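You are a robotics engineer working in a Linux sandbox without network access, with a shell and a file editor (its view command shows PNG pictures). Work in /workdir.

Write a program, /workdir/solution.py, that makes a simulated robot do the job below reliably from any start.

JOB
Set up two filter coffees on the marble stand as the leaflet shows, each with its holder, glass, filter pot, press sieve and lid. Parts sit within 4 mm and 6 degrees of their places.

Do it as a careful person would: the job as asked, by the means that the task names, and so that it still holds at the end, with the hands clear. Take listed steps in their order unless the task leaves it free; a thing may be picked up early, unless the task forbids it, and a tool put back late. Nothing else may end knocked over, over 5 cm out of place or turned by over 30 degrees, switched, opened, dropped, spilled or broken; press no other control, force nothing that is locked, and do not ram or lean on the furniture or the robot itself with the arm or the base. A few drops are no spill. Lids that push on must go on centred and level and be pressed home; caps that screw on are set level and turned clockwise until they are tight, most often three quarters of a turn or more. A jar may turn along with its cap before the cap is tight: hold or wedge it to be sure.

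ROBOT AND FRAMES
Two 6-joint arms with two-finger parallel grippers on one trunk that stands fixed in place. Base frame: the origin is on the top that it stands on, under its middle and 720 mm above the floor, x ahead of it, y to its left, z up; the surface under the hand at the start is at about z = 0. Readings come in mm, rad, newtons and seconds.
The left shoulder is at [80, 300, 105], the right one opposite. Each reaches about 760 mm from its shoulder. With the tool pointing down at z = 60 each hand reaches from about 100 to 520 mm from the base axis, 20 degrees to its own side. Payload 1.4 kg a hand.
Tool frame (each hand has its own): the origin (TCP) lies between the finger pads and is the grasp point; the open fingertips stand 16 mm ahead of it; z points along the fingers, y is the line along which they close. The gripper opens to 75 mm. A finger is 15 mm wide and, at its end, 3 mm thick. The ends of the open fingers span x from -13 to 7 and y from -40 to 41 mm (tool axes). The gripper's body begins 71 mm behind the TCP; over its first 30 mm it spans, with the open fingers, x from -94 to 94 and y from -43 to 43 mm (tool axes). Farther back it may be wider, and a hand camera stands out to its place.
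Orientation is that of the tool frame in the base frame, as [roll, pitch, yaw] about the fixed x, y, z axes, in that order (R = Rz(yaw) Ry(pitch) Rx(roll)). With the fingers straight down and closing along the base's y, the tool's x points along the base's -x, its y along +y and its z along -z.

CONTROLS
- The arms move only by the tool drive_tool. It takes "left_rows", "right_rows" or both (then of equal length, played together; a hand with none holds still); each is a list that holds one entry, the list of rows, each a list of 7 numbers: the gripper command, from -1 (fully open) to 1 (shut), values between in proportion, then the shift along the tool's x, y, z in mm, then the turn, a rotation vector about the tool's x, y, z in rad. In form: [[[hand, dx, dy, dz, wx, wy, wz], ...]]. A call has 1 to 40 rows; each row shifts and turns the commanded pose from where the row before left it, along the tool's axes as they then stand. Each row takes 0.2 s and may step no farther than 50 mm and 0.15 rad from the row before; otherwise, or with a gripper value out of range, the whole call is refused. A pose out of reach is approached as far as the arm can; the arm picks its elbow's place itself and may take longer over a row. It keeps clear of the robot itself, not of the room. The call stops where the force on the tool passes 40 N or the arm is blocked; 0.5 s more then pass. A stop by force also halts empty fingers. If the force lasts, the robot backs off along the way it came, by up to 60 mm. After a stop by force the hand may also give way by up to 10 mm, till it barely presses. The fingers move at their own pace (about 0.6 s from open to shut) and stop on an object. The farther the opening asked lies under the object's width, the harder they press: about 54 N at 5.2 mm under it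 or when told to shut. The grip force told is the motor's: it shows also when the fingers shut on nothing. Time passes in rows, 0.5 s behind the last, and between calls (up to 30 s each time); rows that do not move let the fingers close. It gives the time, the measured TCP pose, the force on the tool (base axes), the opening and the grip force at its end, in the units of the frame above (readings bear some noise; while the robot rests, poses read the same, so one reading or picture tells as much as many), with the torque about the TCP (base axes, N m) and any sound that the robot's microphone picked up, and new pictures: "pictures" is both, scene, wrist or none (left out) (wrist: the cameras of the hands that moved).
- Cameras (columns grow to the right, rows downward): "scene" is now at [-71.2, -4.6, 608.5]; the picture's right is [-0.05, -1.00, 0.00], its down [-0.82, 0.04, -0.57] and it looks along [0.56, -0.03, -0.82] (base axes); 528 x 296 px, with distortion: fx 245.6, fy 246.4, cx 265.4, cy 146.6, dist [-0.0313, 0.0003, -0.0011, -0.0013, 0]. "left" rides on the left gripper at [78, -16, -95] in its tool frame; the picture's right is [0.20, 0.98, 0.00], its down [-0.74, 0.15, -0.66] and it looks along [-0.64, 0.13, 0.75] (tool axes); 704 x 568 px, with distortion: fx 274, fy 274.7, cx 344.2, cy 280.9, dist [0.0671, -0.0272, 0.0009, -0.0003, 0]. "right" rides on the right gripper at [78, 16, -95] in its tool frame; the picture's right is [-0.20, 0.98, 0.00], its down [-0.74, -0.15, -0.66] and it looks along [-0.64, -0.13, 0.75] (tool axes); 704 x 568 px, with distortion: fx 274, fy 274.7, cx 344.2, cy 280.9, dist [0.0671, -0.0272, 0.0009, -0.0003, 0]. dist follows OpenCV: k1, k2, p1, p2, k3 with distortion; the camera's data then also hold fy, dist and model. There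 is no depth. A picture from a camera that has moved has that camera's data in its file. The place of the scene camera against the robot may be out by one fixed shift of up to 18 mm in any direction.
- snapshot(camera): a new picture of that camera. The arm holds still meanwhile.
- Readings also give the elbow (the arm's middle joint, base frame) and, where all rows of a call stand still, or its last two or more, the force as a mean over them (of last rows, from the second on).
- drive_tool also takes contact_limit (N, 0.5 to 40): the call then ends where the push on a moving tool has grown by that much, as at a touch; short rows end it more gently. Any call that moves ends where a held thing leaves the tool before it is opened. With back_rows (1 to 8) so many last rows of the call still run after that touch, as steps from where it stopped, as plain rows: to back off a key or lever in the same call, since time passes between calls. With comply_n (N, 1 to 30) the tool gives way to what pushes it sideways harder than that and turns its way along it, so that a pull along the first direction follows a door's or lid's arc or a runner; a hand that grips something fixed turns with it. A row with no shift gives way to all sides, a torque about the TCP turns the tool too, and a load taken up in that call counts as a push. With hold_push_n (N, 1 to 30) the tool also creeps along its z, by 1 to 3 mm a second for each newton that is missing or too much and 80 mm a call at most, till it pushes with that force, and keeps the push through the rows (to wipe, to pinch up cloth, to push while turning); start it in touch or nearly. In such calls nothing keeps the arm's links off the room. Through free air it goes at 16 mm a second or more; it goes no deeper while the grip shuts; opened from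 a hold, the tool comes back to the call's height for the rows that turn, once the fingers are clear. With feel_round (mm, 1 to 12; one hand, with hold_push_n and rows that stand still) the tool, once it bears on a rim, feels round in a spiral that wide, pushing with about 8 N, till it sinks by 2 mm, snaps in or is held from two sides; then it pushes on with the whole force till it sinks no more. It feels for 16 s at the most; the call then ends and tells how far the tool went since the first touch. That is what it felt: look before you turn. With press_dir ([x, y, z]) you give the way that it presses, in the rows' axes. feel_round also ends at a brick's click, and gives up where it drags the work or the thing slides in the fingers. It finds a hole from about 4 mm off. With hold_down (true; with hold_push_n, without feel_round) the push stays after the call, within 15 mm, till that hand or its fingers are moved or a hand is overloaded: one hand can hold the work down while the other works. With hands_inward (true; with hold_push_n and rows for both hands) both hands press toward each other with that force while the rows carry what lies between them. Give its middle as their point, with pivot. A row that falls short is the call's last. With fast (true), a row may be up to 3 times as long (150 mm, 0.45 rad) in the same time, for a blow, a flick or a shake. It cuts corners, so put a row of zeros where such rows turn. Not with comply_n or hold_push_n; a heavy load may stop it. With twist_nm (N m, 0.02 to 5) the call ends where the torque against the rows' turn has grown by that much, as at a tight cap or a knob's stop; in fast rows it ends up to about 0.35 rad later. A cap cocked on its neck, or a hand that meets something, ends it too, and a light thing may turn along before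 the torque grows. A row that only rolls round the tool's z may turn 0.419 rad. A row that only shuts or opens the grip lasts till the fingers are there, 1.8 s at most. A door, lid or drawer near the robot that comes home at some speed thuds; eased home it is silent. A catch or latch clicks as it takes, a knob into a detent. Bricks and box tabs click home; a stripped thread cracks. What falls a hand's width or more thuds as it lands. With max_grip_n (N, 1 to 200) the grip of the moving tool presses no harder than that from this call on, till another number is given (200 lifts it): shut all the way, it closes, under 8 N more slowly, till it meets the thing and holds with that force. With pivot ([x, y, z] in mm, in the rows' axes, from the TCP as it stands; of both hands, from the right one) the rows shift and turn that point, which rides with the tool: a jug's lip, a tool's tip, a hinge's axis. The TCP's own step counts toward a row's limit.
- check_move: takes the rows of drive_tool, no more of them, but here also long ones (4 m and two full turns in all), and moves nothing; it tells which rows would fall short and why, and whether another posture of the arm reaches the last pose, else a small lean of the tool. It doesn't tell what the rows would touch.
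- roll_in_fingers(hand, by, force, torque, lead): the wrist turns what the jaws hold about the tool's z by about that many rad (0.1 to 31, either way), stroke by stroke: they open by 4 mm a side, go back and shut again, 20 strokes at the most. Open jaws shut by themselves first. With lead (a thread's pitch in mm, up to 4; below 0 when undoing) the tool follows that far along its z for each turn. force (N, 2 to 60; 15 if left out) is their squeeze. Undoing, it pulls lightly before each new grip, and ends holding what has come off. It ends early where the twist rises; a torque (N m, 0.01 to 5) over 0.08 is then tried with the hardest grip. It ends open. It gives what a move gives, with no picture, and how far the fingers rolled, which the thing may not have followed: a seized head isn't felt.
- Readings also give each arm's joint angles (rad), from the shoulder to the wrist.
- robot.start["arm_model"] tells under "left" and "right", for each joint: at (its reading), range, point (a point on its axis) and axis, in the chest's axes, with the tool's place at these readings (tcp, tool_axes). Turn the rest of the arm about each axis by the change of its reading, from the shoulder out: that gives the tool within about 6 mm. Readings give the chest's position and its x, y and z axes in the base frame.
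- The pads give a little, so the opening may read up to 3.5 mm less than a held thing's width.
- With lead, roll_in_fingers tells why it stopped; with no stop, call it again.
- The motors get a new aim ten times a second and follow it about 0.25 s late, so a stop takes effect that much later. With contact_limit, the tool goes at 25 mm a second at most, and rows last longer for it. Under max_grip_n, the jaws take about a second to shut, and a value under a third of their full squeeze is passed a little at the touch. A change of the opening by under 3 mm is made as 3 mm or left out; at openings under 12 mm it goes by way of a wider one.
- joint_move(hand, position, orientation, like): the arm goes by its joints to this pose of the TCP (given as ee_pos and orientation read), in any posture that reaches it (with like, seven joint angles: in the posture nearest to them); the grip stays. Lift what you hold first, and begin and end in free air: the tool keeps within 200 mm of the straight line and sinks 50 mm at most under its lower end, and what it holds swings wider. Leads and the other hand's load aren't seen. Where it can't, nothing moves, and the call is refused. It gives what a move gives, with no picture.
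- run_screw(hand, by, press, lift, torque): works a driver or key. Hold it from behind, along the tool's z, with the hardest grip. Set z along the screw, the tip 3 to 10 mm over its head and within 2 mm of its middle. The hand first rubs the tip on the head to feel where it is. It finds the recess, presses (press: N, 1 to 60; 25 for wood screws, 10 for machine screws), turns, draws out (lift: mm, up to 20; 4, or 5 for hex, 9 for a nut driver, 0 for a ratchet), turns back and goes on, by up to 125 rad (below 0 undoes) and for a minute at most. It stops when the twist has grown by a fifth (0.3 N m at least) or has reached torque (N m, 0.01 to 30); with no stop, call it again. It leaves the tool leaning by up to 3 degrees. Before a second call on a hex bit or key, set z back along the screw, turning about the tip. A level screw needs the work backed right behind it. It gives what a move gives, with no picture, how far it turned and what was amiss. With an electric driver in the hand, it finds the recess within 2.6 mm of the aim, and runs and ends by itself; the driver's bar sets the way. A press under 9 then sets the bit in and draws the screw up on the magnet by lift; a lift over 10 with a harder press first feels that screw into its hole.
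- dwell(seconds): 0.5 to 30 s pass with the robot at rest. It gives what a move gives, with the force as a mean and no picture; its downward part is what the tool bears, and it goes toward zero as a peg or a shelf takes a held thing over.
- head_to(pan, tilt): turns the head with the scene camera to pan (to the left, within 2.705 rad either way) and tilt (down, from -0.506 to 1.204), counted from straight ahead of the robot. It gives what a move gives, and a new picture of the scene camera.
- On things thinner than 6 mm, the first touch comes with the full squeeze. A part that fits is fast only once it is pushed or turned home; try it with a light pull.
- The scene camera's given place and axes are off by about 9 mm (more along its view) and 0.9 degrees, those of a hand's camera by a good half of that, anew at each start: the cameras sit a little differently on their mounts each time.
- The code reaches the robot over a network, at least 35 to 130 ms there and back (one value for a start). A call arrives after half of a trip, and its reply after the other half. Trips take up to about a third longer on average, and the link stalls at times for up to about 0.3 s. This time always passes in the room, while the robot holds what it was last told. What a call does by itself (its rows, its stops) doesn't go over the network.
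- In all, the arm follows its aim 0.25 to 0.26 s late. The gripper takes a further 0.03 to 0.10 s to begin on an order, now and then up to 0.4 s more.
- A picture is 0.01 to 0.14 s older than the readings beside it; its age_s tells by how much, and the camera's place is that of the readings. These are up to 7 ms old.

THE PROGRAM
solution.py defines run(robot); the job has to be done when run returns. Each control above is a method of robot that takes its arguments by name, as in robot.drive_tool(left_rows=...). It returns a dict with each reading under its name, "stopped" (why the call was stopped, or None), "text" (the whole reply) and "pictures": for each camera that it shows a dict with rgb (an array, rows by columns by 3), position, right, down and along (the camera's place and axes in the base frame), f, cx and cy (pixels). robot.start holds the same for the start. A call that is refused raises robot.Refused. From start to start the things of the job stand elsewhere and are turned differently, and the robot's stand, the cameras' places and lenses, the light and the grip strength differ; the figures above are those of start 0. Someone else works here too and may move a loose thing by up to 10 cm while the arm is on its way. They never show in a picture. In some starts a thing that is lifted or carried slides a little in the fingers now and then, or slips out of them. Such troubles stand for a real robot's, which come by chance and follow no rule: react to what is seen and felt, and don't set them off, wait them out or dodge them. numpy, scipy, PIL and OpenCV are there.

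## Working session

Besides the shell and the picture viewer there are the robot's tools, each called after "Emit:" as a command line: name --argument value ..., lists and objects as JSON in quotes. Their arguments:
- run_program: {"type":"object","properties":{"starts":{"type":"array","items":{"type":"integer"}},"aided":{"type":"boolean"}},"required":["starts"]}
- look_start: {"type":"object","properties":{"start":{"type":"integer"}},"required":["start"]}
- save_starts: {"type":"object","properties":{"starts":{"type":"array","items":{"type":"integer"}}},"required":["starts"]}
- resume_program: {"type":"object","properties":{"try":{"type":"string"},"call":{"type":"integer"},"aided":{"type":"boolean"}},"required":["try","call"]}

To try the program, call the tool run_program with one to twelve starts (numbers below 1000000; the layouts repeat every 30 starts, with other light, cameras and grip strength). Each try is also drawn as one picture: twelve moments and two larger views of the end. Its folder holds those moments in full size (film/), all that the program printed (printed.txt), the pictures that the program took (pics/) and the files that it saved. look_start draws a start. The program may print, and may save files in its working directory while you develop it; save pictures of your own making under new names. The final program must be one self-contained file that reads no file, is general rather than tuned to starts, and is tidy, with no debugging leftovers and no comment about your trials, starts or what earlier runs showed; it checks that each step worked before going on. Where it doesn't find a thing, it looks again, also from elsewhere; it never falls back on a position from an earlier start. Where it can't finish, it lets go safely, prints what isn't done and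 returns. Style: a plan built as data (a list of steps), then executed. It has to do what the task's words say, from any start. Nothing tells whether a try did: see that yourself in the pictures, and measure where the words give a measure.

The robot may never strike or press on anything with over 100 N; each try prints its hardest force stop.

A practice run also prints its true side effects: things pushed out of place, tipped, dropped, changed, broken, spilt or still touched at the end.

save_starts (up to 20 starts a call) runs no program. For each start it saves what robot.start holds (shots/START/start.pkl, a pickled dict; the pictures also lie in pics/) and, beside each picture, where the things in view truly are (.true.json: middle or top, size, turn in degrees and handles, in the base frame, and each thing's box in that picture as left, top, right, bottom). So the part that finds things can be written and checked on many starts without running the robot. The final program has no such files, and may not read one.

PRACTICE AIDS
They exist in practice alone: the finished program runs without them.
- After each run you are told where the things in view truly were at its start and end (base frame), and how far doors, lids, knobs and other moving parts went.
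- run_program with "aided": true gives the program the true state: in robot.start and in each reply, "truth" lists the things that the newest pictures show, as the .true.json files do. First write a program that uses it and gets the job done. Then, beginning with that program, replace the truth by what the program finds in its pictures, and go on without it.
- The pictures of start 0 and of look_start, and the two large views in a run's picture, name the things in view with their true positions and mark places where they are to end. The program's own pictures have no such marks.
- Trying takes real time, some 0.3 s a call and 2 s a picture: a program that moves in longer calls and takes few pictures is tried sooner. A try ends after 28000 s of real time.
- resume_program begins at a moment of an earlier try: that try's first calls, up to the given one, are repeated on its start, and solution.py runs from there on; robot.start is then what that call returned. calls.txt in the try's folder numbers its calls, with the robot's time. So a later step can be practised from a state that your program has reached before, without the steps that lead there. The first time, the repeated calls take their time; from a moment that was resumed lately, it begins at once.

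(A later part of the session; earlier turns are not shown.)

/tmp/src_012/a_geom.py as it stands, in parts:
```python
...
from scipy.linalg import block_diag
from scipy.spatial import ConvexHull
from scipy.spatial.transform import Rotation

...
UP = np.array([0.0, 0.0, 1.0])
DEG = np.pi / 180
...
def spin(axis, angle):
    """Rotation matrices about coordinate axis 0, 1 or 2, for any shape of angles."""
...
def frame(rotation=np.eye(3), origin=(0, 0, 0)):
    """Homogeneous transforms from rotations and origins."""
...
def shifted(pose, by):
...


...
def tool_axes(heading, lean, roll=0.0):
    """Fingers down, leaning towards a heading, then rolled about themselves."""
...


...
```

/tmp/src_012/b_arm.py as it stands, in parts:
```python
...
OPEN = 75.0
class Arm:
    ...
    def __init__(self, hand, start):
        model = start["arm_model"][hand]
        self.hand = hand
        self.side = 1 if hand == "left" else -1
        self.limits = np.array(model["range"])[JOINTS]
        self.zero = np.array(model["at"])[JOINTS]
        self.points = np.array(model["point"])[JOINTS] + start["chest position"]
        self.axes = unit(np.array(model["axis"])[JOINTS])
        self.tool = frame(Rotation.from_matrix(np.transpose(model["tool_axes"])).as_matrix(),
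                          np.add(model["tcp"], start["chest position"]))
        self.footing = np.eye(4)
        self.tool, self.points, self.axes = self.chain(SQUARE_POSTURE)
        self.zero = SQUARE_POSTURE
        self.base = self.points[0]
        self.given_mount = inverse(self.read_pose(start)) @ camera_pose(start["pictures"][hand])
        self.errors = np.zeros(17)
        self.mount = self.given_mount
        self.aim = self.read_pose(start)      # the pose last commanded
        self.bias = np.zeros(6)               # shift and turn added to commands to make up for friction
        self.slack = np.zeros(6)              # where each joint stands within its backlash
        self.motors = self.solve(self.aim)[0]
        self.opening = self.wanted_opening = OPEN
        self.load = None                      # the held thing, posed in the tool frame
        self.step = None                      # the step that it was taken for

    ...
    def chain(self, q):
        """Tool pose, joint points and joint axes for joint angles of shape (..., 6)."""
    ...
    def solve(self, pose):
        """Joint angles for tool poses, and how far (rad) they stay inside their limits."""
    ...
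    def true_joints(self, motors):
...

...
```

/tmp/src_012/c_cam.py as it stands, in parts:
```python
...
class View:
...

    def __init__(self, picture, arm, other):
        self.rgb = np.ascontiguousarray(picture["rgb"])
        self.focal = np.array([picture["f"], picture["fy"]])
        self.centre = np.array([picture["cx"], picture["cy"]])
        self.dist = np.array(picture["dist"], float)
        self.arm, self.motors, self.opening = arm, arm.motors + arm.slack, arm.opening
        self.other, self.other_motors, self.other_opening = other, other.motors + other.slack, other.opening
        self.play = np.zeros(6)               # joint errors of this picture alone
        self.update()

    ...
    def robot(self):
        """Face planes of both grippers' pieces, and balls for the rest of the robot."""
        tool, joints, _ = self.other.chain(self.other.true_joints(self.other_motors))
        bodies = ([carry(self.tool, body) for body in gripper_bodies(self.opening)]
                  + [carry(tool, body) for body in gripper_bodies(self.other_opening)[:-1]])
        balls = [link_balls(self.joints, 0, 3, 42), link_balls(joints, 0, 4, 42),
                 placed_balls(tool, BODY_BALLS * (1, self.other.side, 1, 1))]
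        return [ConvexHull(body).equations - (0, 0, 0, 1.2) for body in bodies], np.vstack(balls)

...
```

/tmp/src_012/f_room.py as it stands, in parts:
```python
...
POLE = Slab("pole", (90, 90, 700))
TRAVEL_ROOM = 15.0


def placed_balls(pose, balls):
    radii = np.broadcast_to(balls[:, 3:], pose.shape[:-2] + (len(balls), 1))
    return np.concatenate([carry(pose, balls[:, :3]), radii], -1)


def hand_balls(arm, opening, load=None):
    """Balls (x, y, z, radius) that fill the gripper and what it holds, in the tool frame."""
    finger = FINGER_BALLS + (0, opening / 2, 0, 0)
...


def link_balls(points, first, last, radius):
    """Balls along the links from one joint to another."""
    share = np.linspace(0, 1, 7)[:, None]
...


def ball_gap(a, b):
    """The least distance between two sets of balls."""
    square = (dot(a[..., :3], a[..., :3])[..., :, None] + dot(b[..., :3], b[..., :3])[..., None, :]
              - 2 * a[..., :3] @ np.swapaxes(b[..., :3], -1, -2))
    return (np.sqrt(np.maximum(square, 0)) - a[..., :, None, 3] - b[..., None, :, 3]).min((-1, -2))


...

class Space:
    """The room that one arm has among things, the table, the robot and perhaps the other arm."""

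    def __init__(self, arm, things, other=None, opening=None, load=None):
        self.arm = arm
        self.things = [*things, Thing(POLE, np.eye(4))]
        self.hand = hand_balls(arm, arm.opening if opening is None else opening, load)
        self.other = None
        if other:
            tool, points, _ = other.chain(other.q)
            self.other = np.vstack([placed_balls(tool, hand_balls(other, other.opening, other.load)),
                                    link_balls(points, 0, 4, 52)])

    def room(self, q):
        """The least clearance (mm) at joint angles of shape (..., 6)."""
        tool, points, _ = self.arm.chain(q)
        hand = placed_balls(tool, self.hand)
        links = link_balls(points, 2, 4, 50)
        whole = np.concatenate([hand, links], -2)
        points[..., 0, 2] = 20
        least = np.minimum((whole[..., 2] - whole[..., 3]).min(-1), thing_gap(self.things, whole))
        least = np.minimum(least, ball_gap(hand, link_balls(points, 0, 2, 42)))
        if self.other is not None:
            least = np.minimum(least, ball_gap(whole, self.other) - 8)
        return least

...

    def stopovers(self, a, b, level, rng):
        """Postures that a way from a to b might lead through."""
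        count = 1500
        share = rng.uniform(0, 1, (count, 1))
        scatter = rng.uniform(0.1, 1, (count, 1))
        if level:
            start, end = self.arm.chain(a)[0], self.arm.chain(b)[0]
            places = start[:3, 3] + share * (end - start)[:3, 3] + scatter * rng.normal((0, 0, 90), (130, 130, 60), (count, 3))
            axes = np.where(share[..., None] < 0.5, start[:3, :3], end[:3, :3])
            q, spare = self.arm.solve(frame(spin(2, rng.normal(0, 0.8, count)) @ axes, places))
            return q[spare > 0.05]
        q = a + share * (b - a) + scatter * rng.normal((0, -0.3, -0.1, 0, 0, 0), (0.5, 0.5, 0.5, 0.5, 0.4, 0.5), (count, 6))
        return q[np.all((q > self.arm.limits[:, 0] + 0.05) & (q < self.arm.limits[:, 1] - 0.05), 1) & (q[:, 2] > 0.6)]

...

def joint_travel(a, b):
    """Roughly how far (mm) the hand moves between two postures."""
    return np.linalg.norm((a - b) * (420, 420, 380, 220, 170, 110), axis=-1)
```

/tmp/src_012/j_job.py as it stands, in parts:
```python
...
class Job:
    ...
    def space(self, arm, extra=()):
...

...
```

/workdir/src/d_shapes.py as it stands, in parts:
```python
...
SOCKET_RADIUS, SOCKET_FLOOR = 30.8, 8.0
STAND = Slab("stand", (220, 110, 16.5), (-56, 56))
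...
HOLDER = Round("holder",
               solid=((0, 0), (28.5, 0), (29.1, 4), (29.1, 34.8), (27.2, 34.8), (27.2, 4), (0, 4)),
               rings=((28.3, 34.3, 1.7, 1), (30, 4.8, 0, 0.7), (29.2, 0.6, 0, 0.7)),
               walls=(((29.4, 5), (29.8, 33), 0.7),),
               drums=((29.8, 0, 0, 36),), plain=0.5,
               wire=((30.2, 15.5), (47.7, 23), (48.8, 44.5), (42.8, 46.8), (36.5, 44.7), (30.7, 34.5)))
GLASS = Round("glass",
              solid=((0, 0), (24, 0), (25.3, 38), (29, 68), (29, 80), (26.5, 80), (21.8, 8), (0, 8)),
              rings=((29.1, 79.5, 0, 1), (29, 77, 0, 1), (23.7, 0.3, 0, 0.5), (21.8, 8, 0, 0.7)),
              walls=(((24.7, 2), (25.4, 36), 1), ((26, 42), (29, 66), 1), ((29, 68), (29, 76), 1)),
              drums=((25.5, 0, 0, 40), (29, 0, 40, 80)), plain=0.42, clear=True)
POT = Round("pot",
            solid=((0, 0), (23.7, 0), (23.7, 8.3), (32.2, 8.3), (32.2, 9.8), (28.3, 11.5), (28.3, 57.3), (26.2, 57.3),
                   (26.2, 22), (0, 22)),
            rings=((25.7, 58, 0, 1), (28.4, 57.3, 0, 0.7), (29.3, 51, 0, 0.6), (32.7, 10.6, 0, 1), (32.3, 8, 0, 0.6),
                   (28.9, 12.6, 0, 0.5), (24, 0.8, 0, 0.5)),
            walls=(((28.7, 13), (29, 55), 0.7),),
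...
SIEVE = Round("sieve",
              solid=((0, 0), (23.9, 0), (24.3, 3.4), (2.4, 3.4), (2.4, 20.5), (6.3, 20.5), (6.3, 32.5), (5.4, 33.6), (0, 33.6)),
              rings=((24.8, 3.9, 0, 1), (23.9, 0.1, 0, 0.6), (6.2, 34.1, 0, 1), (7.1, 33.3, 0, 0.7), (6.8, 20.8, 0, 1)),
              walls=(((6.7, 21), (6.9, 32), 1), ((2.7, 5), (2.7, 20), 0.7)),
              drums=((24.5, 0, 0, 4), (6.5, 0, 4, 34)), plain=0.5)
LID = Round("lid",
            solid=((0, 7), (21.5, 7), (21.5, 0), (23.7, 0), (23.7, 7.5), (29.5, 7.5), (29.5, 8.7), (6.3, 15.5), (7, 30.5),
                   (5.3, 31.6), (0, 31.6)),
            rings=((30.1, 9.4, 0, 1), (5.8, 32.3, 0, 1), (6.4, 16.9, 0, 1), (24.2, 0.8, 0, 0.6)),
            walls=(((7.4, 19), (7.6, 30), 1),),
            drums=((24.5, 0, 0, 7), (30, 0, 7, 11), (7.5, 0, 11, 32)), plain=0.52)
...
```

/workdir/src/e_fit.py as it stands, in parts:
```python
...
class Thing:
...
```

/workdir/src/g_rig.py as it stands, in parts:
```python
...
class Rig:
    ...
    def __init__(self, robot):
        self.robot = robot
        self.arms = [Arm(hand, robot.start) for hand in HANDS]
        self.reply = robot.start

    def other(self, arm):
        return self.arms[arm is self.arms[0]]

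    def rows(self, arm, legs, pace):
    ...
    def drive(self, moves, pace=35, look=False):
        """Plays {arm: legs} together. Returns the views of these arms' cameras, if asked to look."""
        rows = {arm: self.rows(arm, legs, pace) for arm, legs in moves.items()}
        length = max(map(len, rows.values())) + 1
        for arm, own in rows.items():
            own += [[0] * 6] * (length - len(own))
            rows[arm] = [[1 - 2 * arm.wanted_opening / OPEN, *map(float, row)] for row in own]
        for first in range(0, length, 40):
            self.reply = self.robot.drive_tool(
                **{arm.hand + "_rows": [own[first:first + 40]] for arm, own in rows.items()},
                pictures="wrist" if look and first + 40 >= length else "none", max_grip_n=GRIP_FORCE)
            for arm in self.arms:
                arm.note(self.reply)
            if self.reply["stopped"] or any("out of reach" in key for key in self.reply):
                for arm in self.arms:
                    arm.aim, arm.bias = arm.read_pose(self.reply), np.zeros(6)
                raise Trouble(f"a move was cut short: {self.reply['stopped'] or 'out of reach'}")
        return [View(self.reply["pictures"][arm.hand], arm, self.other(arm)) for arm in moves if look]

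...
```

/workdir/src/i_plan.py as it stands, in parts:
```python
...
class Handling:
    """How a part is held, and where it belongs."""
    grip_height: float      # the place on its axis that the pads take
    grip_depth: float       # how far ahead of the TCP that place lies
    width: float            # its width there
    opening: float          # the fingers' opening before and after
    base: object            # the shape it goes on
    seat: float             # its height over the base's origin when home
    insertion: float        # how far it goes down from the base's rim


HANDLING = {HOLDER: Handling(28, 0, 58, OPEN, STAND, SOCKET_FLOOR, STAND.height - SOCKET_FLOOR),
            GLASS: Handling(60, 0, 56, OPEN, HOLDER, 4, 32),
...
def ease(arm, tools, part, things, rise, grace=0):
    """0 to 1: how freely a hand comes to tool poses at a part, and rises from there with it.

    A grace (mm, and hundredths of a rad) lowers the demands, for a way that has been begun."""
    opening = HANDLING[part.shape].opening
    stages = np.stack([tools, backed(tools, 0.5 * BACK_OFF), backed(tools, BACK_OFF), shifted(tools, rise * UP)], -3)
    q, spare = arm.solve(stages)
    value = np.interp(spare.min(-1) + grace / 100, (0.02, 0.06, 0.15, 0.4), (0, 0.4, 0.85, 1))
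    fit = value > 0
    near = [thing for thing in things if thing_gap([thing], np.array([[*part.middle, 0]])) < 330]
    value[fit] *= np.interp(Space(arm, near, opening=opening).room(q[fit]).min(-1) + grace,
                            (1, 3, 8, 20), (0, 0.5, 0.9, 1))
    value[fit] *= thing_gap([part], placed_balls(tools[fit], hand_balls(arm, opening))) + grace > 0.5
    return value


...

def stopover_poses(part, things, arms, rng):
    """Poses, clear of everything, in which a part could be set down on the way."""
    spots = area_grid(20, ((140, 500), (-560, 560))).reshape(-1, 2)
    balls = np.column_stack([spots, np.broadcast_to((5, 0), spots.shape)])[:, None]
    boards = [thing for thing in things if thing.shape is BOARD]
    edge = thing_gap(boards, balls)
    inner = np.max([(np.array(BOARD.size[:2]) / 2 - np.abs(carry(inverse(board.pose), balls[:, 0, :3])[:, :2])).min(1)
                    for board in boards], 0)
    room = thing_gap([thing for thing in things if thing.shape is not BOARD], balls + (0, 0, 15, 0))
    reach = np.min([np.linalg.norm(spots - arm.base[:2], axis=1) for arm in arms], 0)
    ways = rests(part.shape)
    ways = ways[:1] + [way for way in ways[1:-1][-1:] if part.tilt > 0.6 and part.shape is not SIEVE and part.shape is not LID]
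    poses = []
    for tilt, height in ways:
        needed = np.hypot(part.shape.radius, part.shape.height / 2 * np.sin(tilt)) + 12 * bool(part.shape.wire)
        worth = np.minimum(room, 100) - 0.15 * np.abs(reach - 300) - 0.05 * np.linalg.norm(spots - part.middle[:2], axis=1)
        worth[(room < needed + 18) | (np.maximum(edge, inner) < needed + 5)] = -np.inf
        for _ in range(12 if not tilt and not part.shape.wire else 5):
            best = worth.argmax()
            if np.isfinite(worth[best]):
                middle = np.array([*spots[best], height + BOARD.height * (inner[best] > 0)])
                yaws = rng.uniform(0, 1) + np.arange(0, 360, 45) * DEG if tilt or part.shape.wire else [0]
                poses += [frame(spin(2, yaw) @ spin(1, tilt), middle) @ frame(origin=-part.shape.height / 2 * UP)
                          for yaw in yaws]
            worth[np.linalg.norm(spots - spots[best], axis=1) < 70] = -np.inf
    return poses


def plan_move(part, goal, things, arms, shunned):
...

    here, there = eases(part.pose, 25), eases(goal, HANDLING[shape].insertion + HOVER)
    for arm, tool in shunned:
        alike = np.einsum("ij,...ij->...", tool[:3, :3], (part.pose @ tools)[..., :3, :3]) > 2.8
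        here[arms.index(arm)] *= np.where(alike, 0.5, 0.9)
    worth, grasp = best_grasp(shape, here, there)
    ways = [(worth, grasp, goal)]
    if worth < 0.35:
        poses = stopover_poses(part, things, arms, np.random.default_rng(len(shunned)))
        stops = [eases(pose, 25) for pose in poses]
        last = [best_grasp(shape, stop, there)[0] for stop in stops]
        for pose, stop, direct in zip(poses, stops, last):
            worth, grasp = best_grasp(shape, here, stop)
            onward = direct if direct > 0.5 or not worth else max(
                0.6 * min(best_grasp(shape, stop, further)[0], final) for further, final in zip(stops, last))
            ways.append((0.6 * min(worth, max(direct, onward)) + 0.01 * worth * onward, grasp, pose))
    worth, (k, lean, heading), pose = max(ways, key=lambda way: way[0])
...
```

```bash
cd /workdir && python - <<'EOF'
def edit(p,*pairs):
    s=open(p).read()
    for a,b in pairs:
        if isinstance(a,tuple):
            i=s.index(a[0]);j=s.index(a[1],i) if a[1] else len(s);s=s[:i]+b+s[j:]
        else:
            assert s.count(a)==1,(p,a,s.count(a));s=s.replace(a,b)
    open(p,'w').write(s)
open('dev/ed.py','w').write('''def edit(p,*pairs):
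    p='/workdir/'+p;s=open(p).read()
    for a,b in pairs:
        if isinstance(a,tuple):
            i=s.index(a[0]);j=s.index(a[1],i) if a[1] else len(s);s=s[:i]+b+s[j:]
        else:
            assert s.count(a)==1,(p,a,s.count(a));s=s.replace(a,b)
    open(p,'w').write(s)
''')
edit('src/a_geom.py',("from scipy.spatial import ConvexHull\n","from scipy.sparse.csgraph import dijkstra\nfrom scipy.spatial import ConvexHull\n"))
edit('src/f_room.py',
('''TRAVEL_ROOM = 15.0
''','''TRAVEL_ROOM = 15.0
ARM_ROOM = 30.0         # what the robot itself keeps free between its arms
PARKED = (170, 480, 215, 55, 35, 0)


def posture(arm, x, y, z, heading, lean, roll):
    """Joint angles for a pose (mm, degrees) of the left hand, or for its mirror image."""
    return arm.solve(frame(tool_axes(arm.side * heading * DEG, lean * DEG, arm.side * roll * DEG),
                           (x, arm.side * y, z)))[0]
'''),
('''def ball_gap(a, b):''','''def arm_balls(arm, postures):
    """Balls that fill an arm and what it holds in each of some postures."""
    tool, points, _ = arm.chain(postures)
    return np.concatenate([placed_balls(tool, hand_balls(arm, arm.opening, arm.load)),
                           link_balls(points, 0, 4, 46), link_balls(points - 45 * UP, 0, 1, 55)], -2).reshape(-1, 4)


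def ball_gap(a, b):'''),
(('''class Space:''','''    def room(self, q):'''),'''class Space:
    """The room that one arm has among things, the table, the robot and perhaps balls for the other arm."""

    def __init__(self, arm, things, other=None, opening=None, load=None):
        self.arm, self.other = arm, other
        self.things = [*things, Thing(POLE, np.eye(4))]
        self.hand = hand_balls(arm, arm.opening if opening is None else opening, load)

'''),
("ball_gap(whole, self.other) - 8)","ball_gap(whole, self.other) - ARM_ROOM)"),
(('''    def stopovers(self''','''def joint_travel'''),'''    def waypoints(self, a, b, level):
        """Roomy postures that a way from a to b might lead through: over both ends, and scattered."""
        rng, count = np.random.default_rng(0), 1200
        share, scatter = rng.uniform(0, 1, (count, 1)), rng.uniform(0.1, 1, (count, 1))
        start, end = self.arm.chain(a)[0], self.arm.chain(b)[0]
        over, spare = self.arm.solve(shifted(np.array([start, end])[:, None], np.outer((30, 60, 100, 150), UP)))
        if level:
            places = start[:3, 3] + share * (end - start)[:3, 3] + scatter * rng.normal((0, 0, 90), (130, 130, 60), (count, 3))
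            axes = np.where(share[..., None] < 0.5, start[:3, :3], end[:3, :3])
            q, inside = self.arm.solve(frame(spin(2, rng.normal(0, 0.8, count)) @ axes, places))
        else:
            q = a + share * (b - a) + scatter * rng.normal((0, -0.3, -0.1, 0, 0, 0), (0.5, 0.5, 0.5, 0.5, 0.4, 0.5), (count, 6))
            inside = np.minimum(np.minimum(q - self.arm.limits[:, 0], self.arm.limits[:, 1] - q).min(1), q[:, 2] - 0.55)
        q = q[inside > 0.05][:500]
        q = q[self.room(q) > TRAVEL_ROOM + 8]
        q = q[np.argsort(joint_travel(a, q) + joint_travel(q, b))]
        return np.vstack([over[spare > 0.03], q[:25], q[25::1 + len(q) // 50]])

    def route(self, start, goal, level=False):
        """Legs of joint angles that lead from start to goal with room to spare, or None."""
        ends = [(q, min(TRAVEL_ROOM, self.room(q) - 1)) for q in (start, goal)]

        @lru_cache(None)
        def free_leg(a, b):
            leg = self.leg(nodes[a], nodes[b], level)
            if leg is None:
                return None
            needed = np.minimum(*(least + 0.1 * joint_travel(leg, q) for q, least in ends)).clip(max=TRAVEL_ROOM)
            return leg if all(np.all(self.room(leg[k::3]) >= needed[k::3]) for k in (1, 2, 0)) else None

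        nodes = np.array([start, goal])
        if free_leg(0, 1) is not None:
            return [free_leg(0, 1)]
        nodes = np.vstack([nodes, self.waypoints(start, goal, level)])
        cost = joint_travel(nodes[:, None], nodes) + 80
        for _ in range(500):
            before, path = dijkstra(cost, indices=0, return_predecessors=True)[1], [1]
            while path[0] > 0:
                path.insert(0, before[path[0]])
            if path[0] < 0:
                break
            links = list(zip(path, path[1:]))
            blocked = next((link for link in links[-1:] + links if free_leg(*link) is None), None)
            if not blocked:
                return [free_leg(*link) for link in links]
            cost[blocked] = cost[blocked[::-1]] = np.inf
        return None


'''))
edit('src/b_arm.py',('''        self.side = 1 if hand == "left" else -1
''','''        self.side = 1 if hand == "left" else -1
        self.other = None                     # the robot's other arm
'''))
edit('src/c_cam.py',("def __init__(self, picture, arm, other):","def __init__(self, picture, arm):"),
("        self.other, self.other_motors, self.other_opening = other, other.motors + other.slack, other.opening\n","        self.other_motors, self.other_opening = arm.other.motors + arm.other.slack, arm.other.opening\n"),
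("        tool, joints, _ = self.other.chain(self.other.true_joints(self.other_motors))\n","        other = self.arm.other\n        tool, joints, _ = other.chain(other.true_joints(self.other_motors))\n"),
("(1, self.other.side, 1, 1)","(1, other.side, 1, 1)"))
edit('src/g_rig.py',('''        self.reply = robot.start

    def other(self, arm):
        return self.arms[arm is self.arms[0]]
''','''        self.arms[0].other, self.arms[1].other = self.arms[::-1]
        self.reply = robot.start
'''),("arm, self.other(arm)) for arm in moves","arm) for arm in moves"),
('''                for arm in self.arms:
                    arm.aim, arm.bias''','''                for arm in moves:
                    arm.aim, arm.bias'''))
edit('src/i_plan.py',
('''    insertion: float        # how far it goes down from the base's rim
''','''    insertion: float        # how far it goes down from the base's rim
    play: float             # how far it is put off the base's middle, to be nearer its place
    near_enough: float      # how far beside its place it is left without another try
'''),
(('HANDLING = {','LEANS = '),'''HANDLING = {HOLDER: Handling(28, 0, 58, OPEN, STAND, SOCKET_FLOOR, STAND.height - SOCKET_FLOOR, 0, 2.8),
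            GLASS: Handling(60, 0, 56, OPEN, HOLDER, 4, 32, 0.5, 2.8),
            POT: Handling(42, 0, 57, OPEN, GLASS, 72, 8, 1, 2.4),
            SIEVE: Handling(27.5, 8, 13, 28, POT, 22, 36, 0.5, 3.1),
            LID: Handling(26, 8, 15, 44, POT, 51, 7, 0.6, 3.1)}
'''),
('''    value[fit] *= np.interp(Space(arm, near, opening=opening).room(q[fit]).min(-1) + grace,
                            (1, 3, 8, 20), (0, 0.5, 0.9, 1))
''','''    space = Space(arm, near, arm_balls(arm.other, posture(arm.other, *PARKED)), opening)
    value[fit] *= np.interp(space.room(q[fit]).min(-1) + grace, (1, 3, 8, 20), (0, 0.5, 0.9, 1))
'''),
('''def stopover_poses(part, things, arms, rng):
    """Poses, clear of everything, in which a part could be set down on the way."""''','''def stopover_poses(part, things, arms, rng, count):
    """Poses, clear of everything, in which a part could be set down at about so many spots."""'''),
("for _ in range(12 if not tilt and not part.shape.wire else 5):","for _ in range(count if tilt or part.shape.wire else 2 * count):"),
("np.random.default_rng(len(shunned)))","np.random.default_rng(len(shunned)), 6)"))
EOF
grep -n "def find_outlines" -A3 src/h_find.py; cat dev/t13.py
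```

```text
31:def find_outlines(views, corners, height, tone, yaws, count=1, taken=(), pitch=4.0):
32-    """Poses of a level outline, clear of things already taken, inside which that mix of tones rises most."""
33-    gradients, grid = ground_gradients(views, height, tone, pitch), area_grid(pitch)
34-    room = thing_gap(taken, np.concatenate([grid, np.broadcast_to((5, 0), grid.shape)], -1)[..., None, :])
exec(open('/workdir/dev/vw.py').read())
class Rb: n=0
for n in SETS[int(sys.argv[1])::2]:
    L,arms,V,slabs=surveyed(n);G=gauge(L,slabs);T=truths(L);t=time.time()
    F=find_parts(V,list(PARTS)*2,((100,620),(-640,640)),slabs[2:],slabs[:2]);out=[]
    pickle.dump([(f.shape.name,f.pose,f.score) for f in F],open(f'runs/{n}/parts.pkl','wb'))
    for f in F:
        c=carry(G@f.pose,np.array([[10*(f.shape is HOLDER),0,f.shape.height/2+5*(f.shape is HOLDER)]]))[0];o=min([o for o in T if o['name'] in NAMES],key=lambda o:np.linalg.norm(o['centre']-c));d=np.linalg.norm(o['centre']-c)
        out.append(f"{f.shape.name[:3]} {f.score:.2f}"+(f" {d:.0f}/{f.tilt/DEG-o['tilt']:.0f}" if NAMES[o['name']] is f.shape and d<15 else f" WRONG({o['name'].split()[1][:3]} {d:.0f})")+(f"/y{wrap(np.arctan2(*(G@f.pose)[1::-1,0])-o['yaw']*DEG)/DEG:.0f}" if f.shape is HOLDER else ''))
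    print(n,np.array([s.score for s in slabs[1:]]),len(F),f'{time.time()-t:.0f}s',' | '.join(out))
```

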